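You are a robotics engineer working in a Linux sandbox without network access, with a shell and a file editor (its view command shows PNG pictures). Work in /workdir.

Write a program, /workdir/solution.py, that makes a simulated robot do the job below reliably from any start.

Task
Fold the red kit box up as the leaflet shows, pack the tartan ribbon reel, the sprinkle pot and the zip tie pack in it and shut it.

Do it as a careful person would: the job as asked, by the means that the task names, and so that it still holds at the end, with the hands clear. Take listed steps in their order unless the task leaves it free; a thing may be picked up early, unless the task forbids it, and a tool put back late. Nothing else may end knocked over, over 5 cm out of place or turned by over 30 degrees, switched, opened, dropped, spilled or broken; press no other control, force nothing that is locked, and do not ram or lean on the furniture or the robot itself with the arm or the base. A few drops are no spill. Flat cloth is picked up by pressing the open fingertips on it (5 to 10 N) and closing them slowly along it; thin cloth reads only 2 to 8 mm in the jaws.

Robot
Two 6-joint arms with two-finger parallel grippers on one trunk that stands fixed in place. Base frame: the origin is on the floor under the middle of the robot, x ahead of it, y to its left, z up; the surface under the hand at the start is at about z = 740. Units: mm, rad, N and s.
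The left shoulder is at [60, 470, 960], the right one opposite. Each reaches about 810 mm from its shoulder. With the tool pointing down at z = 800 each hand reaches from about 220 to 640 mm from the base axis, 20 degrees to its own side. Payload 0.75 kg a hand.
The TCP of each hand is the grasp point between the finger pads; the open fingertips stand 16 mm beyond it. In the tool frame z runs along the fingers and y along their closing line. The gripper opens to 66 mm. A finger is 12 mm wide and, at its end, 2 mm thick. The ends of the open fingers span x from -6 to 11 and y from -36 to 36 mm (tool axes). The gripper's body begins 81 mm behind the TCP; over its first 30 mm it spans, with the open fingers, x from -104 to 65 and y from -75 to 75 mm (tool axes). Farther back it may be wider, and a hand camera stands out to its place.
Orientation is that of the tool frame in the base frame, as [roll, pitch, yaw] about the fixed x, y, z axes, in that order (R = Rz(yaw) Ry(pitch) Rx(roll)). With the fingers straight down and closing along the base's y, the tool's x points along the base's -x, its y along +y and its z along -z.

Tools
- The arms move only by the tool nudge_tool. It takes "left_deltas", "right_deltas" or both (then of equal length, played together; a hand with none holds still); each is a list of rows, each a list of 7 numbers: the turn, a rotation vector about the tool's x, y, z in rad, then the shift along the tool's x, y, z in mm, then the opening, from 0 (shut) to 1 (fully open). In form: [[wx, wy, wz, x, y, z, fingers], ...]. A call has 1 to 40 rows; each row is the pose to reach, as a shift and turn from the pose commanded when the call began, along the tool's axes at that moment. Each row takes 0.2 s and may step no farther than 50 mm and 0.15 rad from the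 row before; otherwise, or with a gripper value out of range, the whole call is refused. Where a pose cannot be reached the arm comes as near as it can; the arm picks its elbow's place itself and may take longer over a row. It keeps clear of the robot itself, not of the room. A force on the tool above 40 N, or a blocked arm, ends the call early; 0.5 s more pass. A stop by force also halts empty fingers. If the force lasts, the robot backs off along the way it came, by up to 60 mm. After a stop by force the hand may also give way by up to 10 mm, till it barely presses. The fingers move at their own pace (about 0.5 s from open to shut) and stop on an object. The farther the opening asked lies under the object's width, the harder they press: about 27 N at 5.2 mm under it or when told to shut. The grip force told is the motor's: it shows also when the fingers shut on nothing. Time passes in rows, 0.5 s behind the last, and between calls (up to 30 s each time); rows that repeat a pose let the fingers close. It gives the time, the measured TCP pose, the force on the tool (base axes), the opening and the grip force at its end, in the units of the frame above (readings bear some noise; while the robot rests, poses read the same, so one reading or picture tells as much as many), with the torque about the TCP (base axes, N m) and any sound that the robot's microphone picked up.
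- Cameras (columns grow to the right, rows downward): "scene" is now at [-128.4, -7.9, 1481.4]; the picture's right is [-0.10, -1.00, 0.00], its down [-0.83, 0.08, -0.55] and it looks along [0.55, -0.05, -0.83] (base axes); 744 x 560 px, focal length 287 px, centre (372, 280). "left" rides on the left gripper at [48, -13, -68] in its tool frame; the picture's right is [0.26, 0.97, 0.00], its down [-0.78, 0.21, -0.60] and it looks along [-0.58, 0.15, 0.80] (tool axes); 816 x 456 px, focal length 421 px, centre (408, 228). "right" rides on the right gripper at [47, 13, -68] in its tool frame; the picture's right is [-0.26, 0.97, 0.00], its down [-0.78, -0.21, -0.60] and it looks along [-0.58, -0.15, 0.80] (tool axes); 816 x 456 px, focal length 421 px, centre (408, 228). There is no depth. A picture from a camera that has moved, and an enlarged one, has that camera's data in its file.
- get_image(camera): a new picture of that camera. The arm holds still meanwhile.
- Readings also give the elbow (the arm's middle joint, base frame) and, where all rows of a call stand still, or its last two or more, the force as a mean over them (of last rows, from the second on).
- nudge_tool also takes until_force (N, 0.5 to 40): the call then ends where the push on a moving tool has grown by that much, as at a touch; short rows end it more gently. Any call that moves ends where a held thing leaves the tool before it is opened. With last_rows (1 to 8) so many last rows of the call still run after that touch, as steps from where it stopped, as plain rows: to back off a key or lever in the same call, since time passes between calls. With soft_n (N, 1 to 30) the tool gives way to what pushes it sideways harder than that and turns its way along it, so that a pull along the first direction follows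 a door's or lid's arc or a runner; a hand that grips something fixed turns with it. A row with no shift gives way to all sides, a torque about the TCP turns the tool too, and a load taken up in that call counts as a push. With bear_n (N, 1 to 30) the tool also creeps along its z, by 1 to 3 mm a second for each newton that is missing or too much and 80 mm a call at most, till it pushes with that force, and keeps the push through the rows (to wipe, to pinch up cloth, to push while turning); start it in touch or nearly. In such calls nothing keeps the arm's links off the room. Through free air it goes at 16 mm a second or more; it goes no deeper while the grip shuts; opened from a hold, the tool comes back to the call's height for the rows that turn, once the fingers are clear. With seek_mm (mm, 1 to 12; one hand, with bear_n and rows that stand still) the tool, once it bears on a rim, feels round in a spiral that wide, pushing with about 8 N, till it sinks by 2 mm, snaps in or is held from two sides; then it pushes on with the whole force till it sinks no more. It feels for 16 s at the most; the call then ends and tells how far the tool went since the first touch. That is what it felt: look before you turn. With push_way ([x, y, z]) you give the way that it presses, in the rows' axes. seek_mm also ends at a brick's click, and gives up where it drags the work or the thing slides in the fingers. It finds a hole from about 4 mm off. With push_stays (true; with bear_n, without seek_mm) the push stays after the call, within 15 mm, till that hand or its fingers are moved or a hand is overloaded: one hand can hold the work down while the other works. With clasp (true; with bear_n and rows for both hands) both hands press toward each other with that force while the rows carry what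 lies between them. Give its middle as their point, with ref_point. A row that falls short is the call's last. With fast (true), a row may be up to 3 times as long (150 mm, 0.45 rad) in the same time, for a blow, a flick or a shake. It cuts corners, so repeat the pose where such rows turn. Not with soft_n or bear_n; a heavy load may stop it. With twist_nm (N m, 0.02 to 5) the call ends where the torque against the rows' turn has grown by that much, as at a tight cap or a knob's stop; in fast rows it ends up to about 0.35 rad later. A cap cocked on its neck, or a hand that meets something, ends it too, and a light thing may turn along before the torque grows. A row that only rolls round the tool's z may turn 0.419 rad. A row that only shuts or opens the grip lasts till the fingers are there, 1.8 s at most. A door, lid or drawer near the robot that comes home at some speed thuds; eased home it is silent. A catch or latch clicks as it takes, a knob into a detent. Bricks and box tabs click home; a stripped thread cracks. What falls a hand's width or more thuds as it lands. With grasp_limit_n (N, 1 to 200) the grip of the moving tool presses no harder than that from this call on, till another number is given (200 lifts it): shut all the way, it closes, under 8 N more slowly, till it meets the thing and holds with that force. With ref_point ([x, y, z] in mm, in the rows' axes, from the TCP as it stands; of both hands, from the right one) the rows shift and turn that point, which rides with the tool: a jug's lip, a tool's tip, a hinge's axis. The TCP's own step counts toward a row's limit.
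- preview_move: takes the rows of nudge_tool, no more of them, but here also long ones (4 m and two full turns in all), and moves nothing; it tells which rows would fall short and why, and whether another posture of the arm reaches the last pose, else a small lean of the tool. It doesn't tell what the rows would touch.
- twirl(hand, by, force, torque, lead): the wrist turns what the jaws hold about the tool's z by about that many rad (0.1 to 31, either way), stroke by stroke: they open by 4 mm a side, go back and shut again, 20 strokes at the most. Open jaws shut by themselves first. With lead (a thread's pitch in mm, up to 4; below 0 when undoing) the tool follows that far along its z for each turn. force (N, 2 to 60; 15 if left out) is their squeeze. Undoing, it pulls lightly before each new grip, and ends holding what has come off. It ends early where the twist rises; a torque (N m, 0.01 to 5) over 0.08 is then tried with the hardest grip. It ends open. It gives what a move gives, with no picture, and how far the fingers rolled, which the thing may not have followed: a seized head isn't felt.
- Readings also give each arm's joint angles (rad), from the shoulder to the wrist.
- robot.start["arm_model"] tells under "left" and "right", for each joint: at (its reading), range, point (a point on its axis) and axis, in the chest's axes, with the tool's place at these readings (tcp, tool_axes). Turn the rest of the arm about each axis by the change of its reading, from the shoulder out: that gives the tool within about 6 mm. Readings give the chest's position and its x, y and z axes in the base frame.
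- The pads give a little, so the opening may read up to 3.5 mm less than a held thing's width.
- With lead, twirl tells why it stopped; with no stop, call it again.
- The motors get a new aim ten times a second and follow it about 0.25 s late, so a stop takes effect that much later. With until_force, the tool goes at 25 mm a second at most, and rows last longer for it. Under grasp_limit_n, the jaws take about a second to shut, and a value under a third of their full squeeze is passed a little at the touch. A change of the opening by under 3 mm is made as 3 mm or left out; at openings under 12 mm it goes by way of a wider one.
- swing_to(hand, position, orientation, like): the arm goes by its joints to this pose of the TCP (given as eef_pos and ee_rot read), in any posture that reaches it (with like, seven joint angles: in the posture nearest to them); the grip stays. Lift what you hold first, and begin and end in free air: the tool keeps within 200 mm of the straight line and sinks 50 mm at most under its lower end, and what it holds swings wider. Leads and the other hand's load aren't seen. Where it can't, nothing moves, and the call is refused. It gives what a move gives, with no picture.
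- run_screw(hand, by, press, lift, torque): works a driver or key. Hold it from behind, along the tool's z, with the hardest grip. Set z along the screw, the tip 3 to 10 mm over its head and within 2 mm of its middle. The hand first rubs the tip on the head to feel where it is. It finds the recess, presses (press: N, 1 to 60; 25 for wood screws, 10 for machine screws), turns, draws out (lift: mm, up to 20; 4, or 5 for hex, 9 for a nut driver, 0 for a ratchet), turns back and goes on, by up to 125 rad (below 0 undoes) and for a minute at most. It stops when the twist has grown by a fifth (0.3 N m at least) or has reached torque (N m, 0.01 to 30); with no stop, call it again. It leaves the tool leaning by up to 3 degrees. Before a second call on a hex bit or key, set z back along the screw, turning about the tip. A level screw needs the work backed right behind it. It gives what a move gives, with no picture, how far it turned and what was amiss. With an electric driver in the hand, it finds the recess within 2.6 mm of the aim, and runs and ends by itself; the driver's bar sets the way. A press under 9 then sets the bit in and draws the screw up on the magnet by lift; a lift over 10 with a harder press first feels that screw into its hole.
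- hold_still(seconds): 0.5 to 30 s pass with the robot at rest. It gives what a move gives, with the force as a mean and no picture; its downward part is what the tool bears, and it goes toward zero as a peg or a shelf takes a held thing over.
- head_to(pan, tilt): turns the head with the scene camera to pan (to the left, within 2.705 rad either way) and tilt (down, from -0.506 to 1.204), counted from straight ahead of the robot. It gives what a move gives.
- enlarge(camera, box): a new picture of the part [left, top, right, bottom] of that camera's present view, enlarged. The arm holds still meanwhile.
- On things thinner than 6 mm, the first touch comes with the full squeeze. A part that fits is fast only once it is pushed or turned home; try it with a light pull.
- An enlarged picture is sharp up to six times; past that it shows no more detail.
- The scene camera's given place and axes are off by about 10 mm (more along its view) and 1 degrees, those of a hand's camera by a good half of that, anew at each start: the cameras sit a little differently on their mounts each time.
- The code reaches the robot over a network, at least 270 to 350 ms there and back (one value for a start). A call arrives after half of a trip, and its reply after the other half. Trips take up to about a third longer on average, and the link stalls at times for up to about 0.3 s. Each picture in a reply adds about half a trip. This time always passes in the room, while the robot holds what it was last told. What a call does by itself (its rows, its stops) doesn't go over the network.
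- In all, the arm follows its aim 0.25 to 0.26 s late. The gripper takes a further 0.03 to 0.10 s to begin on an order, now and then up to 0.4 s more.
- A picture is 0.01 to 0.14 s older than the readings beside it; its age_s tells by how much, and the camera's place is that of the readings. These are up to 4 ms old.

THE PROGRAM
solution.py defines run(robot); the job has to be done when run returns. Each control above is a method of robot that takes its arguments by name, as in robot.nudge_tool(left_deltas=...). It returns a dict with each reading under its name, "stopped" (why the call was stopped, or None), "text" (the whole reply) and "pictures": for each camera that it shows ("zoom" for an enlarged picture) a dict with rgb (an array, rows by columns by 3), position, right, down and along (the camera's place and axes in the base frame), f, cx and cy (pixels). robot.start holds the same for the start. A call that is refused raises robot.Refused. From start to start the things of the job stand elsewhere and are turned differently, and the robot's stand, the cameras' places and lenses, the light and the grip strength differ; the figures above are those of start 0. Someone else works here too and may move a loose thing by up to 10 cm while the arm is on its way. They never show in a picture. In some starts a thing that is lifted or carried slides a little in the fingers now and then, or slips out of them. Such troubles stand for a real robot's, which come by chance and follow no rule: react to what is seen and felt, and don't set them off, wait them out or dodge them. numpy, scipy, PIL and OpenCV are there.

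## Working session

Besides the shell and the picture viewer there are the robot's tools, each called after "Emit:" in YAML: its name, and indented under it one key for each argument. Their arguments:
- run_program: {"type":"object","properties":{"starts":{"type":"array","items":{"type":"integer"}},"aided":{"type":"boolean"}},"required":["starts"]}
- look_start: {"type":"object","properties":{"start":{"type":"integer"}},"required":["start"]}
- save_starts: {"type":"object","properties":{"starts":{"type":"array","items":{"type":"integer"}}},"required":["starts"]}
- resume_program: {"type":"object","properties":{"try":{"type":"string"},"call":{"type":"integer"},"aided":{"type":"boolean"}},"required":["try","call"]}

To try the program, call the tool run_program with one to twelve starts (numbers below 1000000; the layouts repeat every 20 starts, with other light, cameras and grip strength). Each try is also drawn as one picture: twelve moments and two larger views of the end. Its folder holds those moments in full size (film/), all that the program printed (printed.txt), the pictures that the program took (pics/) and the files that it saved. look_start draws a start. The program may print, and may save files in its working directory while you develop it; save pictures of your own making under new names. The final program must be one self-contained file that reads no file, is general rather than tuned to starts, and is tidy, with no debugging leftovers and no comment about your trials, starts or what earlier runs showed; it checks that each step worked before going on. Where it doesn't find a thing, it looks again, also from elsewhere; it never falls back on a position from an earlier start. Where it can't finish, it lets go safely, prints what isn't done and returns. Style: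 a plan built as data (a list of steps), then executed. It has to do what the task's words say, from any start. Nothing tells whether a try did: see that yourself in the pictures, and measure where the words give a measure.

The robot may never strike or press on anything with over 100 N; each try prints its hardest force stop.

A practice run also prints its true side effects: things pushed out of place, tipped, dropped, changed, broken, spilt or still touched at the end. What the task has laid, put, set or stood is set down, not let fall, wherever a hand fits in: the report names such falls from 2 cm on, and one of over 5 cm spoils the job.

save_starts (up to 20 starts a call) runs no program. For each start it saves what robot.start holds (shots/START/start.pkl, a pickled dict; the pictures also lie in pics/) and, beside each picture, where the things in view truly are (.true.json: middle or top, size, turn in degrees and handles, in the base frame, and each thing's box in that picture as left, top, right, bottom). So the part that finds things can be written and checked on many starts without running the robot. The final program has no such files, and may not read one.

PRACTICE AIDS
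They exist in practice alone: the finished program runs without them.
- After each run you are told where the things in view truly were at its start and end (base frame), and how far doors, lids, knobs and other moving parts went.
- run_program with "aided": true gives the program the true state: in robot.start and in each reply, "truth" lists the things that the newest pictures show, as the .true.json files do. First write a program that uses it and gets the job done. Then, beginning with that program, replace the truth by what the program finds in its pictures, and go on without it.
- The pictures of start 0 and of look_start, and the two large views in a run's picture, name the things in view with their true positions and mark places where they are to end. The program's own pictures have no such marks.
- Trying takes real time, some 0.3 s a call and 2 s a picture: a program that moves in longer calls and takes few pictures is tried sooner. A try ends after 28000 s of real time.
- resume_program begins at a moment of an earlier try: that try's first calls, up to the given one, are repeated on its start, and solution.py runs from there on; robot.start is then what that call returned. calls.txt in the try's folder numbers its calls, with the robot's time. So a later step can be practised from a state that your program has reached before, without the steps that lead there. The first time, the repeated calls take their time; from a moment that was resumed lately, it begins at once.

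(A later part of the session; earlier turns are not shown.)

Emit:
run_program:
  starts: [14,5,19,0]
  aided: true

```text
start 14: the program ran to its end; ended at 648 s after 223 calls; force stops 0; side effects: none; picture: runs/069_start14/film.png
truly, at the start (base frame, mm): red kit box middle [374.0, -83.0, 741.0], turned -180.0 degrees; tartan ribbon reel middle [309.0, 228.0, 756.0], turned -92.0 degrees; red kit box inside top [374.0, -85.0, 743.0], turned -180.0 degrees; sprinkle pot middle [394.0, 225.0, 757.0], turned -92.0 degrees; zip tie pack middle [479.0, 222.0, 754.0], turned -92.0 degrees; towel middle [480.0, 433.0, 761.0], its own corners [[614.0, 447.0, 742.0], [541.0, 495.0, 741.0], [345.0, 369.0, 763.0], [471.0, 448.0, 783.0]], 21% lying open; trims tray middle [399.0, 225.0, 746.0], turned -92.0 degrees; red kit box front wall middle [373.0, 44.0, 741.0], turned to -0.0 degrees (shut 90.0, open 0.0); red kit box right side middle [252.0, -84.0, 741.0], turned to 0.0 degrees (shut 90.0, open 0.0); red kit box wall top middle [373.0, 73.0, 741.0], turned to -0.0 degrees (shut 90.0, open 0.0); red kit box right front ear middle [251.0, 44.0, 741.0], turned to -0.0 degrees (shut 90.0, open 0.0); red kit box left side middle [496.0, -83.0, 741.0], turned to 0.0 degrees (shut 90.0, open 0.0); red kit box inner wall middle [373.0, 101.0, 741.0], turned to 0.0 degrees (shut 90.0, open 0.0); red kit box back wall middle [375.0, -211.0, 741.0], turned to -0.0 degrees (shut 90.0, open 0.0); red kit box left front ear middle [495.0, 45.0, 741.0], turned to -0.0 degrees (shut 90.0, open 0.0); red kit box right back ear middle [253.0, -211.0, 741.0], turned to 0.0 degrees (shut 90.0, open 0.0)
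truly, at the end (base frame, mm): red kit box middle [360.0, -90.0, 741.0], turned 179.0 degrees; tartan ribbon reel middle [309.0, 228.0, 756.0], turned -92.0 degrees; red kit box inside top [360.0, -92.0, 743.0], turned 179.0 degrees; sprinkle pot middle [394.0, 225.0, 757.0], turned -92.0 degrees; zip tie pack middle [479.0, 222.0, 754.0], turned -92.0 degrees; red kit box lid flap middle [357.0, -457.0, 742.0], turned to 0.0 degrees (shut 90.0, open 0.0); towel middle [480.0, 433.0, 761.0], its own corners [[614.0, 447.0, 742.0], [541.0, 495.0, 741.0], [345.0, 369.0, 763.0], [471.0, 448.0, 783.0]], 21% lying open; red t-shirt middle [524.0, -703.0, 772.0], its own corners (two of the hem, then the upper outer ends) [[520.0, -624.0, 741.0], [528.0, -696.0, 741.0], [426.0, -752.0, 741.0], [601.0, -648.0, 741.0]], the middle of its top edge [501.0, -787.0, 745.0], 21% lying open; red kit box lid middle [358.0, -340.0, 741.0], turned to -0.0 degrees (shut 90.0, open 0.0); red kit box right lid wing middle [246.0, -342.0, 742.0], turned to 0.0 degrees (shut 90.0, open 0.0); red kit box left lid wing middle [470.0, -344.0, 742.0], turned to 0.0 degrees (shut 90.0, open 0.0); trims tray middle [399.0, 225.0, 746.0], turned -92.0 degrees; red kit box back wall middle [359.0, -218.0, 742.0], turned to 0.0 degrees (shut 90.0, open 0.0); red kit box right back ear middle [292.0, -190.0, 767.0], turned to 85.9 degrees (shut 90.0, open 0.0); red kit box left back ear middle [427.0, -192.0, 766.0], turned to 84.4 degrees (shut 90.0, open 0.0)
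truly, parts that move: red kit box front wall turns from 90 (shut) to 0 (open) degrees: -0 at the start, -0 to 90.5 on the way, 44.2 at the end; red kit box right side turns from 90 (shut) to 0 (open) degrees: 0 at the start, 0 to 160.2 on the way, 90.9 at the end; red kit box wall top turns from 90 (shut) to 0 (open) degrees: -0 at the start, -0 to 71.5 on the way, 51.8 at the end; red kit box right front ear turns from 90 (shut) to 0 (open) degrees: -0 at the start, -76.4 to 133.6 on the way, 87.7 at the end; red kit box left side turns from 90 (shut) to 0 (open) degrees: 0 at the start, 0 to 160.9 on the way, 91.4 at the end; red kit box inner wall turns from 90 (shut) to 0 (open) degrees: 0 at the start, -1.5 to 109.6 on the way, 64.1 at the end; red kit box back wall turns from 90 (shut) to 0 (open) degrees: -0 at the start, -0.1 to 0.3 on the way, 0 at the end; red kit box left front ear turns from 90 (shut) to 0 (open) degrees: -0 at the start, -78.5 to 138.1 on the way, 88.2 at the end
NOT DONE click the tabs home

start 5: the program ran to its end; ended at 1011 s after 373 calls; force stops 0; side effects: none; picture: runs/069_start5/film.png
truly, at the start (base frame, mm): red kit box middle [429.0, -118.0, 741.0], turned -174.0 degrees; tartan ribbon reel middle [328.0, 184.0, 756.0], turned -83.0 degrees; red kit box inside top [429.0, -119.0, 743.0], turned -174.0 degrees; sprinkle pot middle [412.0, 195.0, 757.0], turned -83.0 degrees; zip tie pack middle [497.0, 206.0, 754.0], turned -83.0 degrees; trims tray middle [417.0, 196.0, 746.0], turned -83.0 degrees; red kit box inner wall middle [409.0, 66.0, 741.0], turned to 0.0 degrees (shut 90.0, open 0.0); red kit box right side middle [307.0, -131.0, 741.0], turned to 0.0 degrees (shut 90.0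, open 0.0); red kit box right front ear middle [294.0, -4.0, 741.0], turned to -0.0 degrees (shut 90.0, open 0.0); red kit box wall top middle [412.0, 37.0, 741.0], turned to -0.0 degrees (shut 90.0, open 0.0); towel middle [530.0, 384.0, 761.0], its own corners [[664.0, 398.0, 742.0], [591.0, 445.0, 741.0], [395.0, 319.0, 763.0], [520.0, 398.0, 783.0]], 21% lying open; red kit box front wall middle [415.0, 9.0, 741.0], turned to -0.0 degrees (shut 90.0, open 0.0); red kit box right back ear middle [321.0, -257.0, 741.0], turned to 0.0 degrees (shut 90.0, open 0.0); red kit box left front ear middle [536.0, 22.0, 741.0], turned to -0.0 degrees (shut 90.0, open 0.0); red kit box back wall middle [442.0, -244.0, 741.0], turned to -0.0 degrees (shut 90.0, open 0.0); red kit box left side middle [550.0, -105.0, 741.0], turned to 0.0 degrees (shut 90.0, open 0.0)
truly, at the end (base frame, mm): red kit box middle [354.0, -85.0, 741.0], turned -178.0 degrees; tartan ribbon reel middle [328.0, 184.0, 756.0], turned -83.0 degrees; red kit box inside top [354.0, -87.0, 743.0], turned -178.0 degrees; sprinkle pot middle [412.0, 195.0, 757.0], turned -83.0 degrees; zip tie pack middle [497.0, 206.0, 754.0], turned -83.0 degrees; red kit box lid flap middle [365.0, -406.0, 877.0], turned to 50.4 degrees (shut 90.0, open 0.0); red kit box right lid wing middle [270.0, -313.0, 831.0], turned to 89.6 degrees (shut 90.0, open 0.0); red kit box lid middle [362.0, -317.0, 812.0], turned to -1.3 degrees (shut 90.0, open 0.0); red kit box left lid wing middle [454.0, -307.0, 831.0], turned to 89.7 degrees (shut 90.0, open 0.0); towel middle [530.0, 384.0, 761.0], its own corners [[664.0, 398.0, 742.0], [591.0, 445.0, 741.0], [395.0, 319.0, 763.0], [520.0, 398.0, 783.0]], 21% lying open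; red t-shirt middle [575.0, -753.0, 772.0], its own corners (two of the hem, then the upper outer ends) [[570.0, -674.0, 741.0], [578.0, -746.0, 741.0], [476.0, -802.0, 741.0], [652.0, -698.0, 741.0]], the middle of its top edge [552.0, -837.0, 745.0], 21% lying open; trims tray middle [417.0, 196.0, 746.0], turned -83.0 degrees; red kit box back wall middle [359.0, -209.0, 754.0], turned to 29.1 degrees (shut 90.0, open 0.0); red kit box right back ear middle [290.0, -187.0, 767.0], turned to 86.8 degrees (shut 90.0, open 0.0)
truly, parts that move: red kit box inner wall turns from 90 (shut) to 0 (open) degrees: 0 at the start, -1.5 to 109.2 on the way, 94.6 at the end; red kit box right side turns from 90 (shut) to 0 (open) degrees: 0 at the start, 0 to 160.5 on the way, 90.2 at the end; red kit box right front ear turns from 90 (shut) to 0 (open) degrees: -0 at the start, -77.2 to 149.3 on the way, 89.6 at the end; red kit box wall top turns from 90 (shut) to 0 (open) degrees: -0 at the start, -0.1 to 84.6 on the way, 84.6 at the end; red kit box front wall turns from 90 (shut) to 0 (open) degrees: -0 at the start, -0 to 90.5 on the way, 89.5 at the end; red kit box right back ear turns from 90 (shut) to 0 (open) degrees: 0 at the start, -77.1 to 93.5 on the way, 86.8 at the end; red kit box left front ear turns from 90 (shut) to 0 (open) degrees: -0 at the start, -77.8 to 103.2 on the way, 89.6 at the end; red kit box back wall turns from 90 (shut) to 0 (open) degrees: -0 at the start, -0.4 to 35.6 on the way, 29.1 at the end
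NOT DONE pack the tartan ribbon reel

start 19: the program ran to its end; ended at 191 s after 76 calls; force stops 0; side effects: none; picture: runs/069_start19/film.png
truly, at the start (base frame, mm): red kit box middle [439.0, -287.0, 741.0], turned 179.0 degrees; tartan ribbon reel middle [375.0, 73.0, 756.0], turned -87.0 degrees; red kit box inside top [439.0, -289.0, 743.0], turned 179.0 degrees; sprinkle pot middle [460.0, 77.0, 757.0], turned -87.0 degrees; zip tie pack middle [544.0, 81.0, 754.0], turned -87.0 degrees; red kit box back wall middle [436.0, -414.0, 741.0], turned to -0.0 degrees (shut 90.0, open 0.0); red kit box left back ear middle [558.0, -417.0, 741.0], turned to 0.0 degrees (shut 90.0, open 0.0); red kit box lid middle [432.0, -536.0, 741.0], turned to 0.0 degrees (shut 90.0, open 0.0); red kit box right back ear middle [314.0, -411.0, 741.0], turned to 0.0 degrees (shut 90.0, open 0.0); red kit box left side middle [561.0, -290.0, 741.0], turned to 0.0 degrees (shut 90.0, open 0.0); red kit box left lid wing middle [545.0, -543.0, 741.0], turned to 0.0 degrees (shut 90.0, open 0.0); red kit box right side middle [317.0, -284.0, 741.0], turned to 0.0 degrees (shut 90.0, open 0.0); trims tray middle [465.0, 77.0, 746.0], turned -87.0 degrees; leaflet middle [707.0, -277.0, 873.0], turned -90.0 degrees; red kit box right lid wing middle [320.0, -537.0, 741.0], turned to 0.0 degrees (shut 90.0, open 0.0); red kit box right front ear middle [320.0, -156.0, 741.0], turned to -0.0 degrees (shut 90.0, open 0.0)
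truly, at the end (base frame, mm): red kit box middle [439.0, -287.0, 741.0], turned 179.0 degrees; tartan ribbon reel middle [375.0, 73.0, 756.0], turned -87.0 degrees; red kit box inside top [439.0, -289.0, 743.0], turned 179.0 degrees; sprinkle pot middle [460.0, 77.0, 757.0], turned -87.0 degrees; zip tie pack middle [544.0, 81.0, 754.0], turned -87.0 degrees; red kit box right lid wing middle [320.0, -537.0, 741.0], turned to 0.0 degrees (shut 90.0, open 0.0); red kit box lid middle [432.0, -536.0, 741.0], turned to 0.0 degrees (shut 90.0, open 0.0); red kit box lid flap middle [429.0, -654.0, 741.0], turned to 0.0 degrees (shut 90.0, open 0.0); red kit box right back ear middle [314.0, -411.0, 741.0], turned to 0.0 degrees (shut 90.0, open 0.0); red kit box back wall middle [436.0, -414.0, 741.0], turned to -0.0 degrees (shut 90.0, open 0.0); red kit box left lid wing middle [545.0, -543.0, 741.0], turned to 0.0 degrees (shut 90.0, open 0.0); towel middle [530.0, 283.0, 761.0], its own corners [[664.0, 297.0, 742.0], [591.0, 345.0, 741.0], [395.0, 219.0, 763.0], [521.0, 298.0, 783.0]], 21% lying open; red kit box left back ear middle [558.0, -417.0, 741.0], turned to 0.0 degrees (shut 90.0, open 0.0); red kit box right side middle [317.0, -284.0, 741.0], turned to 0.0 degrees (shut 90.0, open 0.0); red kit box left side middle [561.0, -290.0, 741.0], turned to 0.0 degrees (shut 90.0, open 0.0)
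truly, parts that move: red kit box back wall turns from 90 (shut) to 0 (open) degrees: -0 at the start, -0 to -0 on the way, -0 at the end; red kit box left back ear turns from 90 (shut) to 0 (open) degrees: 0 at the start, 0 to 0 on the way, 0 at the end; red kit box lid turns from 90 (shut) to 0 (open) degrees: 0 at the start, 0 to 0 on the way, 0 at the end; red kit box right back ear turns from 90 (shut) to 0 (open) degrees: 0 at the start, 0 to 0 on the way, 0 at the end; red kit box left side turns from 90 (shut) to 0 (open) degrees: 0 at the start, 0 to 0 on the way, 0 at the end; red kit box left lid wing turns from 90 (shut) to 0 (open) degrees: 0 at the start, 0 to 0 on the way, 0 at the end; red kit box right side turns from 90 (shut) to 0 (open) degrees: 0 at the start, 0 to 0 on the way, 0 at the end; red kit box right lid wing turns from 90 (shut) to 0 (open) degrees: 0 at the start, 0 to 0 on the way, 0 at the end
Trying to fold the right side: the hands find no postures for it.
Trying to fold the right side: the hands find no postures for it.
Trying to fold the right side: the hands find no postures for it.
Trying to fold the right side: the hands find no postures for it.
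Trying to fold the right side: the hands find no postures for it.
NOT DONE fold the right side

start 0: the program ran to its end; ended at 1001 s after 425 calls; force stops 0; side effects: kit box is still touched; kit box inner is still touched; picture: runs/069_start0/film.png
truly, at the start (base frame, mm): red kit box middle [321.0, -69.0, 741.0], turned 160.0 degrees; tartan ribbon reel middle [605.0, 260.0, 756.0], turned 91.0 degrees; red kit box inside top [321.0, -70.0, 743.0], turned 160.0 degrees; sprinkle pot middle [520.0, 258.0, 757.0], turned 91.0 degrees; zip tie pack middle [435.0, 256.0, 754.0], turned 91.0 degrees; trims tray middle [515.0, 258.0, 746.0], turned 91.0 degrees; towel middle [430.0, 433.0, 761.0], its own corners [[564.0, 448.0, 742.0], [491.0, 495.0, 741.0], [295.0, 369.0, 763.0], [420.0, 448.0, 783.0]], 21% lying open; red kit box front wall middle [364.0, 51.0, 741.0], turned to -0.0 degrees (shut 90.0, open 0.0); red kit box left side middle [436.0, -110.0, 741.0], turned to 0.0 degrees (shut 90.0, open 0.0); red kit box wall top middle [374.0, 78.0, 741.0], turned to -0.0 degrees (shut 90.0, open 0.0); red kit box left front ear middle [479.0, 11.0, 741.0], turned to -0.0 degrees (shut 90.0, open 0.0); red kit box inner wall middle [383.0, 105.0, 741.0], turned to 0.0 degrees (shut 90.0, open 0.0); red kit box right side middle [206.0, -28.0, 741.0], turned to 0.0 degrees (shut 90.0, open 0.0); red kit box right front ear middle [249.0, 92.0, 741.0], turned to -0.0 degrees (shut 90.0, open 0.0); red kit box back wall middle [279.0, -189.0, 741.0], turned to -0.0 degrees (shut 90.0, open 0.0); red kit box left back ear middle [394.0, -229.0, 741.0], turned to 0.0 degrees (shut 90.0, open 0.0)
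truly, at the end (base frame, mm): red kit box middle [338.0, 412.0, 946.0], turned -180.0 degrees; tartan ribbon reel middle [605.0, 260.0, 756.0], turned 91.0 degrees; red kit box inside top [338.0, 410.0, 946.0], turned -180.0 degrees; sprinkle pot middle [520.0, 258.0, 757.0], turned 91.0 degrees; red kit box front wall middle [337.0, 481.0, 1026.0], turned to 87.4 degrees (shut 90.0, open 0.0); red kit box inner wall middle [338.0, 463.0, 1022.0], turned to 91.9 degrees (shut 90.0, open 0.0); red kit box wall top middle [338.0, 464.0, 1047.0], turned to 61.5 degrees (shut 90.0, open 0.0); red kit box right front ear middle [270.0, 477.0, 1024.0], turned to 89.4 degrees (shut 90.0, open 0.0); red kit box left front ear middle [404.0, 478.0, 1023.0], turned to 89.5 degrees (shut 90.0, open 0.0); red kit box right side middle [241.0, 396.0, 967.0], turned to 89.0 degrees (shut 90.0, open 0.0); red kit box left side middle [434.0, 398.0, 967.0], turned to 90.7 degrees (shut 90.0, open 0.0); red kit box left back ear middle [406.0, 315.0, 908.0], turned to 83.1 degrees (shut 90.0, open 0.0); red kit box back wall middle [339.0, 307.0, 873.0], turned to 2.8 degrees (shut 90.0, open 0.0); red kit box right back ear middle [254.0, 295.0, 895.0], turned to 25.0 degrees (shut 90.0, open 0.0); towel middle [430.0, 433.0, 761.0], its own corners [[564.0, 448.0, 742.0], [491.0, 495.0, 741.0], [295.0, 369.0, 763.0], [420.0, 448.0, 783.0]], 21% lying open; red t-shirt middle [475.0, -703.0, 772.0], its own corners (two of the hem, then the upper outer ends) [[470.0, -624.0, 741.0], [478.0, -696.0, 741.0], [376.0, -752.0, 741.0], [552.0, -648.0, 741.0]], the middle of its top edge [452.0, -787.0, 745.0], 21% lying open
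truly, parts that move: red kit box front wall turns from 90 (shut) to 0 (open) degrees: -0 at the start, -0 to 90.5 on the way, 87.4 at the end; red kit box left side turns from 90 (shut) to 0 (open) degrees: 0 at the start, 0 to 160.7 on the way, 90.7 at the end; red kit box wall top turns from 90 (shut) to 0 (open) degrees: -0 at the start, -0.1 to 61.5 on the way, 61.5 at the end; red kit box left front ear turns from 90 (shut) to 0 (open) degrees: -0 at the start, -78 to 110.9 on the way, 89.5 at the end; red kit box inner wall turns from 90 (shut) to 0 (open) degrees: 0 at the start, -1.5 to 113.7 on the way, 91.9 at the end; red kit box right side turns from 90 (shut) to 0 (open) degrees: 0 at the start, 0 to 159.4 on the way, 89 at the end; red kit box right front ear turns from 90 (shut) to 0 (open) degrees: -0 at the start, -73.9 to 126.5 on the way, 89.4 at the end; red kit box back wall turns from 90 (shut) to 0 (open) degrees: -0 at the start, -0.1 to 18 on the way, 2.8 at the end
Trying to find the blank: a hand camera saw too little of it.
Trying to fold the left front ear: the hands find no postures for it.
Trying to fold the left front ear: the hands find no postures for it.
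Trying to roll the inner wall down: a move ended early (stopped in row 6 (left hand): the arm was blocked (hand on something outside); the commanded pose is now the measured one).
After trying to roll the inner wall down: the box cannot be made out.
Trying to roll the inner wall down: the box is not to be seen.
After trying to roll the inner wall down: the box cannot be made out.
Trying to roll the inner wall down: the box is not to be seen.
After trying to roll the inner wall down: the box cannot be made out.
Trying to roll the inner wall down: the box is not to be seen.
After trying to roll the inner wall down: the box cannot be made out.
Trying to roll the inner wall down: the box is not to be seen.
After trying to roll the inner wall down: the box cannot be made out.
NOT DONE roll the inner wall down
```

```bash
cd /workdir && cut -c1-190 runs/069_start5/log.txt
```

```text
FIND THE BLANK try 0 call 0 t 0
  spot 5 thing 655 -134 354.3 merit 1.00 
  spot 5 thing 420 208 10.3 merit 1.00 
  spot 6 tartan 333 198 0.0 merit 0.48 err 5.2 14.2 yaw 0 tilt 0
  spot 6 sprink 414 209 0.0 merit 1.00 err 1.7 13.7 yaw 0 tilt 0
  spot 6 zip ti 498 221 99.6 merit 1.00 err 1.1 15.1 yaw 3 tilt 0
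  look 57 429 -122 185.2 err 0.3 -4.5 -0.8 
  spot 58 thing 645 -161 352.0 merit 1.00 
  spot 58 thing 422 191 5.0 merit 1.00 
  spot 59 tartan 504 210 0.0 merit 0.55 err 175.6 25.8 yaw 0 tilt 0
  spot 59 sprink 417 190 0.0 merit 1.00 err 5.2 -4.6 yaw 0 tilt 0
  spot 59 zip ti 501 199 96.0 merit 1.00 err 4.2 -7.4 yaw -1 tilt 0
  calib 0.71 ('l', [2.1, 0.5, -0.6, -3.8, -1.9, 0.6], [1.3, 0.2, 1.2]) ('r', [-0.2, 0.1, -0.2, -0.9, 1.4, -2.4], [0.5, 0.8, 0.7]) ['platform', 0, 'leaflet', 'tray']
FOLD THE RIGHT SIDE try 0 call 59 t 108
  slide 59 429 -122 185.2 -> 400 -126 180.0 ['l(0,-180)', 'r(-55,230)']
  look 62 429 -122 185.2 err 0.5 -4.5 -0.9 
  look 66 410 -123 181.8 err 0.8 -4.4 -0.8 
  look 68 403 -124 180.6 err 0.6 -4.0 -0.9 
  plan 69 r 0.8 (-80,-35,0,-1) l 2.2 (-45,-80) cpu 2.7
  look 71 403 -124 180.6 err 0.7 -4.0 -0.8 
  look 74 403 -124 180.6 err 0.6 -4.1 -0.8 
  look 79 404 -125 180.7 err 0.7 -4.1 -0.8 rs?0/8
  look 86 404 -125 180.7 err 0.9 -4.0 -0.8 rs=96/96 rfe=-44/-44 rbe=-44/-44
FOLD THE LEFT SIDE try 0 call 86 t 200
  slide 86 404 -125 180.7 -> 355 -150 180.7 ['r(0,30)']
  look 90 404 -125 180.7 err 1.0 -4.2 -0.9 
  look 94 368 -142 182.7 err 0.8 -3.2 -0.9 
  look 96 357 -148 183.3 err 0.9 -3.0 -0.9 
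  plan 97 r 2.2 (-40,5,0,1) l 2.7 (45,-80) cpu 3.3
  look 99 357 -148 183.3 err 0.8 -3.0 -0.9 
  look 102 357 -148 183.3 err 0.7 -3.1 -0.9 
  look 107 354 -150 182.2 err 0.8 -3.3 -0.9 ls?0/8
  look 114 353 -151 181.6 err 0.7 -3.0 -1.1 ls=97/96 lfe=-44/-44 lbe=-44/-44
FOLD THE LEFT BACK EAR try 0 call 114 t 289
  slide 114 353 -151 181.6 -> 370 -126 181.6 ['r(0,30)']
  look 119 353 -151 181.7 err 0.9 -3.2 -0.9 
  look 123 368 -130 181.4 err 1.2 -3.1 -0.9 
  look 125 371 -126 181.4 err 1.0 -3.5 -0.9 
  plan 126 r 2.6 None l 1.7 (-50,-130) cpu 1.7
  look 128 371 -126 181.4 err 1.2 -3.5 -0.8 
  look 131 371 -126 181.4 err 1.2 -3.5 -0.8 
  look 136 371 -126 181.2 err 1.2 -3.3 -0.8 ls=92/92 lbe?-44/85
  look 138 371 -126 181.2 err 1.1 -3.4 -0.9 ls=92/92 lbe=85/85
FOLD THE LEFT FRONT EAR try 0 call 138 t 356
  slide 138 371 -126 181.2 -> 355 -150 181.2 ['r(0,30)']
  look 141 371 -126 181.2 err 1.2 -3.4 -0.9 
  look 145 357 -144 182.0 err 0.8 -3.2 -0.9 
  look 147 356 -149 182.1 err 0.9 -3.2 -1.0 
  plan 148 l 4.6 None r 1.0 (50,55) cpu 2.2
  look 150 355 -149 182.1 err 1.0 -3.1 -0.9 
  look 153 355 -149 182.1 err 0.9 -3.0 -0.9 
  look 158 355 -149 182.1 err 1.3 -3.0 -1.0 ls?92/92 lfe?-44/86
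  look 160 355 -149 182.1 err 1.0 -3.0 -0.9 ls=93/92 lfe=88/86
FOLD THE RIGHT BACK EAR try 0 call 160 t 424
  plan 160 r 3.3 None l 1.5 (50,-130) cpu 0.2
  look 163 355 -150 182.1 err 1.0 -3.0 -1.0 
  look 166 355 -150 182.1 err 1.2 -3.0 -1.0 
  look 171 355 -150 182.2 err 1.5 -3.1 -1.0 rs=91/92 rbe=88/87
FOLD THE RIGHT FRONT EAR try 0 call 171 t 462
  slide 171 355 -150 182.2 -> 370 -126 180.0 ['l(0,-180)', 'r(-55,230)']
  look 175 354 -149 182.3 err 1.0 -3.3 -0.9 
  look 179 366 -132 181.3 err 1.2 -3.5 -0.9 
  look 181 369 -128 180.8 err 0.8 -3.6 -0.9 
  plan 182 l 4.8 None r 0.3 (0,55) cpu 1.7
  look 184 369 -128 180.8 err 1.1 -3.5 -0.9 
  look 187 369 -128 180.8 err 1.0 -3.4 -0.9 
  look 191 369 -128 180.8 err 1.2 -3.4 -0.9 rs=92/92 rfe=87/86
RAISE THE FRONT WALL try 0 call 191 t 514
  plan 191 l 2.7 0 r 0.1 (0,30) cpu 0.3
  look 194 369 -128 180.9 err 0.9 -3.5 -0.9 
  look 197 369 -128 180.9 err 0.9 -3.5 -0.9 
  look 201 369 -129 180.7 err 1.1 -3.1 -0.9 fw=-1/0 wt=5/6
  look 205 369 -129 180.6 err 1.5 -3.8 -0.8 fw?-1/32 wt?5/10
  look 209 369 -129 180.6 err 1.6 -3.6 -0.9 fw?-1/33 wt?5/10
  look 210 369 -129 180.6 err 1.7 -3.6 -0.9 fw?-1/33 wt?5/10
  look 212 369 -129 180.5 err 1.5 -3.5 -0.9 fw=33/33 wt=9/10
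ROLL THE INNER WALL DOWN try 0 call 212 t 584
  slide 212 369 -129 180.5 -> 360 -90 180.5 ['r(0,30)']
  look 216 369 -129 180.6 err 1.3 -3.7 -0.8 
  look 220 365 -99 181.0 err 1.7 -3.3 -0.8 
  look 222 361 -90 181.3 err 1.6 -3.5 -0.8 
  plan 223 l 2.1 0 r 1.2 (20,65) cpu 1.0
  look 225 361 -90 181.3 err 1.7 -3.5 -1.0 
  look 228 361 -90 181.3 err 1.9 -3.6 -1.0 
  look 238 362 -92 180.8 err 2.5 -3.4 -1.0 fw?90/90 wt?82/75 iw?98/104
  look 240 362 -92 180.8 err 2.6 -3.7 -0.9 fw=88/90 wt?82/75 iw?98/104
CLICK THE TABS HOME try 0 call 240 t 656
  plan 240 l 0.3 None r 0.2 (20,65) cpu 0.1
   # 242 ['heard: click, click']
  look 244 361 -93 180.9 err 1.9 -4.0 -0.8 fw?88/90 wt?82/85 iw?98/95
  look 246 361 -92 180.8 err 2.3 -3.6 -1.0 fw?88/90 wt?82/85 iw?98/95
  look 247 362 -93 180.8 err 2.6 -3.7 -1.0 fw=88/90 wt?82/85 iw?98/95
LIFT THE LID OFF THE TABLE try 0 call 247 t 677
  plan 247 r 0.0 0 l 1.4 (0,-40) cpu 0.1
  look 251 360 -93 180.9 err 1.6 -3.6 -0.8 
  look 254 359 -93 181.0 err 1.4 -3.6 -0.8 
  look 258 360 -93 181.0 err 1.5 -3.6 -0.8 bw=-0/0 l=2/2
LIFT THE LID OFF THE TABLE try 1 call 258 t 711
  plan 258 r 0.0 0 l 1.3 (0,-40) cpu 0.2
  look 261 359 -92 181.2 err 1.7 -3.9 -0.9 
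  look 264 359 -92 181.2 err 1.5 -3.9 -0.9 
  look 268 360 -92 181.0 err 2.0 -3.6 -1.0 bw=-1/0 l=3/2
RAISE THE BACK WALL try 0 call 268 t 738
  plan 268 r 0.2 None l 2.7 (30,-60) cpu 0.1
  look 271 359 -92 181.1 err 1.6 -3.8 -0.8 
  look 274 359 -92 181.2 err 1.4 -3.8 -0.7 
  look 279 359 -91 181.3 err 1.3 -2.8 -0.6 bw=32/36 l=17/12
FOLD THE RIGHT WING try 0 call 279 t 782
  plan 279 r 0.1 None l 1.1 (0,-40) cpu 0.1
  look 282 357 -90 181.2 err 1.0 -3.2 -0.8 l=17/12
  look 285 358 -89 181.4 err 1.2 -2.9 -0.6 l=17/12
  look 291 358 -89 181.1 err 2.2 -3.7 -1.0 l=4/-1 f=-22/-21 rw?0/90
  look 293 359 -89 181.1 err 2.6 -4.2 -1.0 l=5/-1 f=-24/-21 rw=90/90
FOLD THE LEFT WING try 0 call 293 t 842
  plan 293 r 1.4 None l 1.0 (0,-40) cpu 0.1
  look 296 357 -88 181.2 err 1.7 -4.0 -0.9 l=5/-1
  look 299 357 -88 181.2 err 1.5 -4.0 -0.9 l=5/-1
  look 305 357 -88 180.9 err 1.9 -3.6 -1.0 l=-4/-8 f=-24/-21 lw=90/90
FOLD THE FLAP try 0 call 305 t 899
  plan 305 r 0.2 None l 0.9 (0,-40) cpu 0.1
  look 309 356 -88 181.0 err 1.7 -3.8 -0.9 
  look 313 355 -88 180.9 err 1.0 -3.2 -1.0 l=-3/-1 f=53/50
PACK THE TARTAN RIBBON REEL try 0 call 313 t 927
  look 317 356 -88 180.9 err 1.4 -3.3 -1.0 
  spot 318 tartan 462 2 0.0 merit 0.37 err 134.2 -181.6 yaw 0 tilt 0
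  spot 319 tartan 336 182 0.0 merit 0.45 err 7.6 -2.1 yaw 0 tilt 0
  spot 320 tartan 336 181 0.0 merit 0.40 err 7.9 -2.8 yaw 0 tilt 0
  spot 321 tartan 466 -187 0.0 merit 0.39 err 137.8 -371.4 yaw 0 tilt 0
  spot 322 tartan 327 -449 0.0 merit 0.37 err -1.4 -633.4 yaw 0 tilt 0
  spot 323 tartan 504 210 0.0 merit 0.57 err 175.9 25.6 yaw 0 tilt 0
PACK THE TARTAN RIBBON REEL try 1 call 323 t 938
  plan 323 l 2.7 None l 0.8 (-32,24) cpu 0.2
  spot 326 tartan 507 222 0.0 merit 0.32 err 178.8 37.8 yaw 0 tilt 0
  look 328 355 -88 180.9 err 1.3 -3.4 -1.0 
  spot 329 tartan 508 182 0.0 merit 0.44 err 180.3 -1.6 yaw 0 tilt 0
  spot 330 tartan 433 2 0.0 merit 0.40 err 104.6 -182.4 yaw 0 tilt 0
  spot 331 tartan 336 182 0.0 merit 0.45 err 7.6 -2.1 yaw 0 tilt 0
  spot 332 tartan 336 181 0.0 merit 0.43 err 7.9 -2.8 yaw 0 tilt 0
  spot 333 tartan 465 -187 0.0 merit 0.36 err 137.4 -371.0 yaw 0 tilt 0
  spot 334 tartan 341 -469 0.0 merit 0.29 err 12.6 -653.3 yaw 0 tilt 0
  spot 335 tartan 504 210 0.0 merit 0.55 err 175.9 25.6 yaw 0 tilt 0
PACK THE TARTAN RIBBON REEL try 2 call 335 t 954
  plan 335 l 2.7 None l 0.8 (-32,24) cpu 0.4
  spot 338 tartan 507 222 0.0 merit 0.31 err 178.6 37.6 yaw 0 tilt 0
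  look 340 356 -88 180.9 err 1.4 -3.4 -1.1 
  spot 341 tartan 504 210 0.0 merit 0.54 err 175.6 26.1 yaw 0 tilt 0
  spot 342 tartan 465 -187 0.0 merit 0.38 err 136.9 -371.5 yaw 0 tilt 0
  spot 343 tartan 336 182 0.0 merit 0.44 err 7.6 -2.1 yaw 0 tilt 0
  spot 344 tartan 278 101 0.0 merit 0.35 err -50.0 -82.9 yaw 0 tilt 0
  spot 345 tartan 466 -187 0.0 merit 0.32 err 137.8 -371.4 yaw 0 tilt 0
  spot 346 tartan 325 -451 0.0 merit 0.34 err -2.6 -635.0 yaw 0 tilt 0
  spot 347 tartan 504 210 0.0 merit 0.56 err 175.9 25.9 yaw 0 tilt 0
PACK THE TARTAN RIBBON REEL try 3 call 347 t 971
  plan 347 l 2.8 None l 0.8 (-32,24) cpu 0.3
  spot 350 tartan 506 222 0.0 merit 0.31 err 178.3 37.5 yaw 0 tilt 0
  look 352 356 -88 180.9 err 1.4 -3.4 -1.1 
  spot 353 tartan 503 219 0.0 merit 0.41 err 174.8 35.0 yaw 0 tilt 0
  spot 354 tartan 433 2 0.0 merit 0.38 err 104.6 -182.1 yaw 0 tilt 0
  spot 355 tartan 418 389 0.0 merit 0.37 err 89.6 204.8 yaw 0 tilt 0
  spot 356 tartan 278 101 0.0 merit 0.33 err -50.0 -82.9 yaw 0 tilt 0
  spot 357 tartan 471 -186 0.0 merit 0.31 err 142.9 -370.2 yaw 0 tilt 0
  spot 358 tartan 338 -467 0.0 merit 0.26 err 9.9 -650.9 yaw 0 tilt 0
  spot 359 tartan 504 210 0.0 merit 0.56 err 175.5 25.9 yaw 0 tilt 0
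PACK THE TARTAN RIBBON REEL try 4 call 359 t 987
  plan 359 l 2.7 None l 0.8 (-32,24) cpu 0.4
  spot 362 tartan 506 222 0.0 merit 0.31 err 178.4 37.5 yaw 0 tilt 0
  look 364 356 -88 180.9 err 1.4 -3.4 -1.1 
  spot 365 tartan 503 219 0.0 merit 0.39 err 174.8 35.0 yaw 0 tilt 0
  spot 366 tartan 465 -184 0.0 merit 0.31 err 137.3 -367.6 yaw 0 tilt 0
  spot 367 tartan 418 389 0.0 merit 0.36 err 89.6 204.8 yaw 0 tilt 0
  spot 368 tartan 278 101 0.0 merit 0.33 err -50.0 -82.9 yaw 0 tilt 0
  spot 369 tartan 466 -187 0.0 merit 0.38 err 137.8 -371.0 yaw 0 tilt 0
  spot 370 tartan 327 -449 0.0 merit 0.36 err -1.4 -633.4 yaw 0 tilt 0
  spot 371 tartan 504 210 0.0 merit 0.57 err 175.5 25.9 yaw 0 tilt 0
  !! 371 NOT DONE pack the tartan ribbon reel
END 373 t 1011 cpu 50
```

```bash
cd /workdir && cat > dev/lg.sh <<'E'
#!/bin/bash
# lg.sh RUN [from-text] : compact log (no plain looks)
f=$(ls -d /workdir/runs/$1*)/log.txt
awk -v p="$2" 'p==""||index($0,p){on=1} on' $f | grep -v -E '^  look [0-9]+ [-0-9. ]+(err [-0-9. ]+)?$' | sed -E 's/ err [-0-9.]+ [-0-9.]+ [-0-9.]+ / /; s/ cpu [0-9.]+$//' | cut -c1-${3:-170}
E
chmod +x dev/lg.sh; dev/lg.sh 069_start14; echo; dev/lg.sh 069_start19 | head -24
```

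```text
FIND THE BLANK try 0 call 0 t 0
  spot 5 thing 582 -30 359.7 merit 1.00 
  spot 5 thing 381 234 359.7 merit 1.00 
  spot 6 tartan 297 240 0.0 merit 0.45 err -12.3 12.2 yaw 0 tilt 0
  spot 6 sprink 378 237 0.0 merit 1.00 err -15.7 11.7 yaw 0 tilt 0
  spot 6 zip ti 463 235 88.9 merit 1.00 err -15.9 13.1 yaw 1 tilt 0
  spot 59 thing 593 -48 359.3 merit 1.00 
  spot 59 thing 398 223 356.0 merit 1.00 
  spot 60 tartan 483 207 0.0 merit 0.36 err 173.6 -20.9 yaw 0 tilt 0
  spot 60 sprink 394 224 0.0 merit 1.00 err -0.5 -1.2 yaw 0 tilt 0
  spot 60 zip ti 479 221 88.0 merit 1.00 err -0.3 -0.9 yaw 0 tilt 0
  calib 0.59 ('l', [0.6, 0.1, -0.1, -1.4, -0.3, 1.2], [2.1, 0.2, 0.2]) ('r', [-0.5, 0.1, 0.3, 1.1, -0.3, -0.8], [1.1, -0.5, -1.0]) ['platform', 0, 'leaflet', 'tray']
FOLD THE LEFT SIDE try 0 call 60 t 118
  plan 60 r 2.2 (40,85,0,1) l 1.6 (45,40)
  look 69 372 -83 179.8 ls?0/10
  look 76 372 -83 179.6 ls=97/96 lfe=-46/-45 lbe=-45/-44
FOLD THE RIGHT SIDE try 0 call 76 t 184
  slide 76 372 -83 179.6 -> 415 -114 179.6 ['r(0,30)']
  plan 88 r 0.8 (-40,5,0,-1) l 4.4 (-45,-80)
  look 98 415 -112 178.0 rs?0/8
  look 105 416 -112 178.1 rs=96/96 rfe=-44/-44 rbe=-44/-44
FOLD THE RIGHT BACK EAR try 0 call 105 t 288
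  plan 105 r 0.7 None l 0.8 (0,-55)
  look 117 417 -114 178.0 rs=92/92 rbe=87/86
FOLD THE RIGHT FRONT EAR try 0 call 117 t 328
  plan 117 l 1.0 None r 0.1 (0,55)
  look 129 417 -114 178.0 rs=92/91 rfe=85/84
FOLD THE LEFT BACK EAR try 0 call 129 t 368
  plan 129 r 1.4 None l 1.8 (-50,-130)
  look 140 416 -114 178.0 ls=92/91 lbe=85/85
FOLD THE LEFT FRONT EAR try 0 call 140 t 409
  slide 140 416 -114 178.0 -> 355 -90 180.0 ['l(0,-180)', 'r(-55,230)']
  plan 151 l 3.6 None r 2.5 (0,55)
  look 161 360 -87 180.0 ls=93/91 lfe?-46/88
  look 163 360 -87 180.0 ls=92/91 lfe=90/88
RAISE THE FRONT WALL try 0 call 163 t 466
  plan 163 l 2.4 20 r 0.2 (20,65)
  look 173 360 -88 179.7 fw=-2/-0 wt?0/2
  look 177 360 -88 179.4 fw=34/34 wt=6/6
  look 178 360 -88 179.4 fw=33/34 wt=7/6
ROLL THE INNER WALL DOWN try 0 call 178 t 516
  plan 178 l 2.0 0 r 0.8 (20,65)
  look 194 361 -89 179.2 fw?90/90 wt?82/70 iw?98/109
  look 196 361 -89 179.2 fw=90/90 wt?82/70 iw?98/109
CLICK THE TABS HOME try 0 call 196 t 574
  plan 196 l 0.2 None r 0.2 (20,65)
  look 200 361 -89 179.2 fw=47/50 wt=42/52 iw=4/64
CLICK THE TABS HOME try 1 call 200 t 587
  plan 200 l 0.0 None r 0.3 (20,65)
  look 204 361 -89 179.2 fw=46/48 wt?42/52 iw?4/64
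CLICK THE TABS HOME try 2 call 204 t 595
  plan 204 l 1.3 None r 0.2 (20,65)
  look 208 361 -89 179.1 fw=44/46 wt=45/52 iw=4/64
CLICK THE TABS HOME try 3 call 208 t 604
  plan 208 l 0.2 None r 0.2 (20,65)
  look 212 361 -89 179.1 fw=43/45 wt=46/52 iw=4/64
CLICK THE TABS HOME try 4 call 212 t 613
  plan 212 l 0.0 None r 0.3 (20,65)
  look 216 361 -89 179.2 fw=42/44 wt?46/52 iw=4/64
  !! 216 NOT DONE click the tabs home
END 223 t 648

FIND THE BLANK try 0 call 0 t 0
  spot 5 thing 604 -281 359.7 merit 0.98 
  spot 5 thing 452 73 0.0 merit 1.00 
  spot 6 tartan 365 70 0.0 merit 0.49 err -10.3 -2.8 yaw 0 tilt 0
  spot 6 sprink 446 72 0.0 merit 1.00 err -14.4 -4.8 yaw 0 tilt 0
  spot 6 zip ti 531 76 92.4 merit 1.00 err -12.8 -4.9 yaw -1 tilt 0
  spot 58 thing 617 -279 0.0 merit 0.98 
  spot 58 thing 461 72 2.0 merit 1.00 
  spot 59 tartan 375 69 0.0 merit 0.48 err 0.2 -3.6 yaw 0 tilt 0
  spot 59 sprink 456 73 0.0 merit 1.00 err -4.3 -4.1 yaw 0 tilt 0
  spot 59 zip ti 541 78 93.3 merit 1.00 err -3.1 -3.4 yaw 0 tilt 0
  calib 0.91 ('l', [0.2, 1.0, -1.2, -1.4, 1.3, -0.7], [-0.0, 0.2, 0.9]) ('r', [1.3, 0.1, 0.1, -3.9, -0.1, 0.5], [1.6, -2.2, 1.1]) ['platform', 0, 'leaflet', 'tray']
FOLD THE RIGHT SIDE try 0 call 59 t 110
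  !! 59 Trying to fold the right side: the hands find no postures for it.
  look 62 438 -289 178.8 rs=0/0 rfe=-1/-0 rbe=-0/0
FOLD THE RIGHT SIDE try 1 call 62 t 134
  !! 62 Trying to fold the right side: the hands find no postures for it.
  look 65 438 -289 178.8 rs=0/0 rfe=-1/-0 rbe=-0/0
FOLD THE RIGHT SIDE try 2 call 65 t 147
  !! 65 Trying to fold the right side: the hands find no postures for it.
  look 68 438 -289 178.8 rs=0/0 rfe=-1/-0 rbe=-0/0
FOLD THE RIGHT SIDE try 3 call 68 t 161
  !! 68 Trying to fold the right side: the hands find no postures for it.
  look 71 438 -289 178.8 rs=0/0 rfe=-1/-0 rbe=-0/0
```

```bash
cd /workdir && dev/lg.sh 069_start0 | head -100
```

```text
FIND THE BLANK try 0 call 0 t 0
  spot 5 thing 600 -69 346.7 merit 1.00 
  spot 5 thing 514 261 2.3 merit 0.89 
  spot 6 tartan 605 266 0.0 merit 0.55 err 0.4 5.8 yaw 0 tilt 0
  spot 6 sprink 518 262 0.0 merit 1.00 err -1.7 3.9 yaw 0 tilt 0
  spot 6 zip ti 434 260 91.6 merit 1.00 err -0.7 3.6 yaw 1 tilt 0
  !! 56 Trying to find the blank: a hand camera saw too little of it.
FIND THE BLANK try 1 call 58 t 116
  spot 63 thing 600 -69 346.7 merit 1.00 
  spot 63 thing 514 261 1.3 merit 0.89 
  spot 64 tartan 606 266 0.0 merit 0.53 err 0.8 5.8 yaw 0 tilt 0
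  spot 64 sprink 518 262 0.0 merit 1.00 err -1.7 3.9 yaw 0 tilt 0
  spot 64 zip ti 434 260 91.6 merit 1.00 err -0.7 3.6 yaw 1 tilt 0
  spot 116 thing 592 -73 346.7 merit 1.00 
  spot 116 thing 507 255 1.0 merit 0.89 
  spot 117 tartan 598 260 0.0 merit 0.53 err -6.9 -0.4 yaw 0 tilt 0
  spot 117 sprink 511 256 0.0 merit 1.00 err -9.1 -1.5 yaw 0 tilt 0
  spot 117 zip ti 427 255 91.6 merit 1.00 err -8.1 -1.4 yaw 1 tilt 0
  calib 0.77 ('l', [0.5, 0.2, 0.0, -1.2, 2.0, -2.4], [0.9, 0.3, 0.5]) ('r', [-0.7, 0.1, 0.1, 2.0, 2.2, 0.2], [-0.2, 0.0, -0.3]) ['platform', 0, 'leaflet', 'tray']
FOLD THE LEFT SIDE try 0 call 117 t 236
  slide 117 312 -68 160.4 -> 370 -90 180.0 ['l(-55,-180)', 'r(-55,130)']
  plan 130 r 1.8 (40,85,0,1) l 1.6 (45,40)
  look 139 371 -89 179.4 ls?0/11
  look 146 370 -88 179.3 ls=96/96 lfe=-46/-44 lbe=-44/-44
FOLD THE RIGHT SIDE try 0 call 146 t 325
  slide 146 370 -88 179.3 -> 400 -114 179.3 ['r(0,30)']
  plan 158 r 0.9 (-40,5,0,-1) l 4.7 (-45,-80)
  look 168 402 -115 178.4 rs=0/5
  look 175 406 -115 179.0 rs=96/95 rfe=-42/-42 rbe=-43/-42
FOLD THE RIGHT BACK EAR try 0 call 175 t 429
  plan 175 r 0.7 None l 0.8 (0,-55)
  look 187 407 -118 178.8 rs=93/92 rbe=85/84
FOLD THE RIGHT FRONT EAR try 0 call 187 t 470
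  plan 187 l 1.1 None r 0.1 (0,55)
  look 199 407 -118 178.9 rs=92/92 rfe=86/85
FOLD THE LEFT BACK EAR try 0 call 199 t 515
  plan 199 r 3.9 None l 1.7 (-50,-130)
  look 210 406 -118 178.9 ls=93/91 lbe?-44/84
  look 212 406 -118 178.9 ls=93/91 lbe=84/84
FOLD THE LEFT FRONT EAR try 0 call 212 t 559
  slide 212 406 -118 178.9 -> 370 -66 178.9 ['r(0,30)']
  look 219 383 -78 179.4 ls?93/87
  look 221 377 -70 176.4 ls?93/84
  look 223 372 -67 174.2 ls?93/84
  !! 224 Trying to fold the left front ear: the hands find no postures for it.
  look 231 372 -67 173.8 ls=84/84 lfe=-46/-45
FOLD THE LEFT FRONT EAR try 1 call 231 t 600
  slide 231 372 -67 173.8 -> 370 -78 180.0 ['l(-55,-180)', 'r(-55,230)']
  !! 241 Trying to fold the left front ear: the hands find no postures for it.
  look 248 371 -76 179.6 ls=84/84 lfe=-46/-45
FOLD THE LEFT FRONT EAR try 2 call 248 t 642
  plan 248 l 4.3 None r 2.2 (0,55)
  look 259 372 -76 179.7 ls=90/88 lfe?-46/91
  look 261 372 -76 179.7 ls=90/88 lfe=93/91
RAISE THE FRONT WALL try 0 call 261 t 689
  plan 261 l 0.8 20 r 0.1 (20,65)
  look 271 373 -78 179.1 fw=-1/-0 wt=5/4
  look 275 373 -79 178.8 fw=35/35 wt=7/9
  look 276 373 -79 178.8 fw=35/35 wt=7/9
ROLL THE INNER WALL DOWN try 0 call 276 t 736
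  plan 276 l 1.9 0 r 1.0 (20,65)
   # 291 ['stopped in row 6 (left hand): the arm was blocked (hand on something outside); the commanded pose is now the measured one']
  !! 291 Trying to roll the inner wall down: a move ended early (stopped in row 6 (left hand): the arm was blocked (hand on something outside); the commanded pose is now 
   # 293 ['stopped in row 6 (left hand): the held thing left the tool; the commanded pose is now the measured one']
  look 303 FAILED the box is not to be seen
  look 307 FAILED the box is not to be seen
  look 311 FAILED the box is not to be seen
  look 315 FAILED the box is not to be seen
  !! 315 After trying to roll the inner wall down: the box cannot be made out.
ROLL THE INNER WALL DOWN try 1 call 315 t 812
  plan 315 l 1.9 0 r 1.0 (20,65)
  look 321 FAILED the box is not to be seen
  !! 321 Trying to roll the inner wall down: the box is not to be seen.
  look 330 FAILED the box is not to be seen
  look 334 FAILED the box is not to be seen
  look 338 FAILED the box is not to be seen
  look 342 FAILED the box is not to be seen
  !! 342 After trying to roll the inner wall down: the box cannot be made out.
ROLL THE INNER WALL DOWN try 2 call 342 t 857
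  plan 342 l 1.9 0 r 1.0 (20,65)
  look 348 FAILED the box is not to be seen
  !! 348 Trying to roll the inner wall down: the box is not to be seen.
  look 357 FAILED the box is not to be seen
  look 361 FAILED the box is not to be seen
  look 365 FAILED the box is not to be seen
  look 369 FAILED the box is not to be seen
  !! 369 After trying to roll the inner wall down: the box cannot be made out.
ROLL THE INNER WALL DOWN try 3 call 369 t 900
  plan 369 l 1.9 0 r 1.0 (20,65)
  look 375 FAILED the box is not to be seen
  !! 375 Trying to roll the inner wall down: the box is not to be seen.
  look 384 FAILED the box is not to be seen
  look 388 FAILED the box is not to be seen
  look 392 FAILED the box is not to be seen
  look 396 FAILED the box is not to be seen
  !! 396 After trying to roll the inner wall down: the box cannot be made out.
ROLL THE INNER WALL DOWN try 4 call 396 t 943
  plan 396 l 1.9 0 r 1.0 (20,65)
  look 402 FAILED the box is not to be seen
  !! 402 Trying to roll the inner wall down: the box is not to be seen.
```

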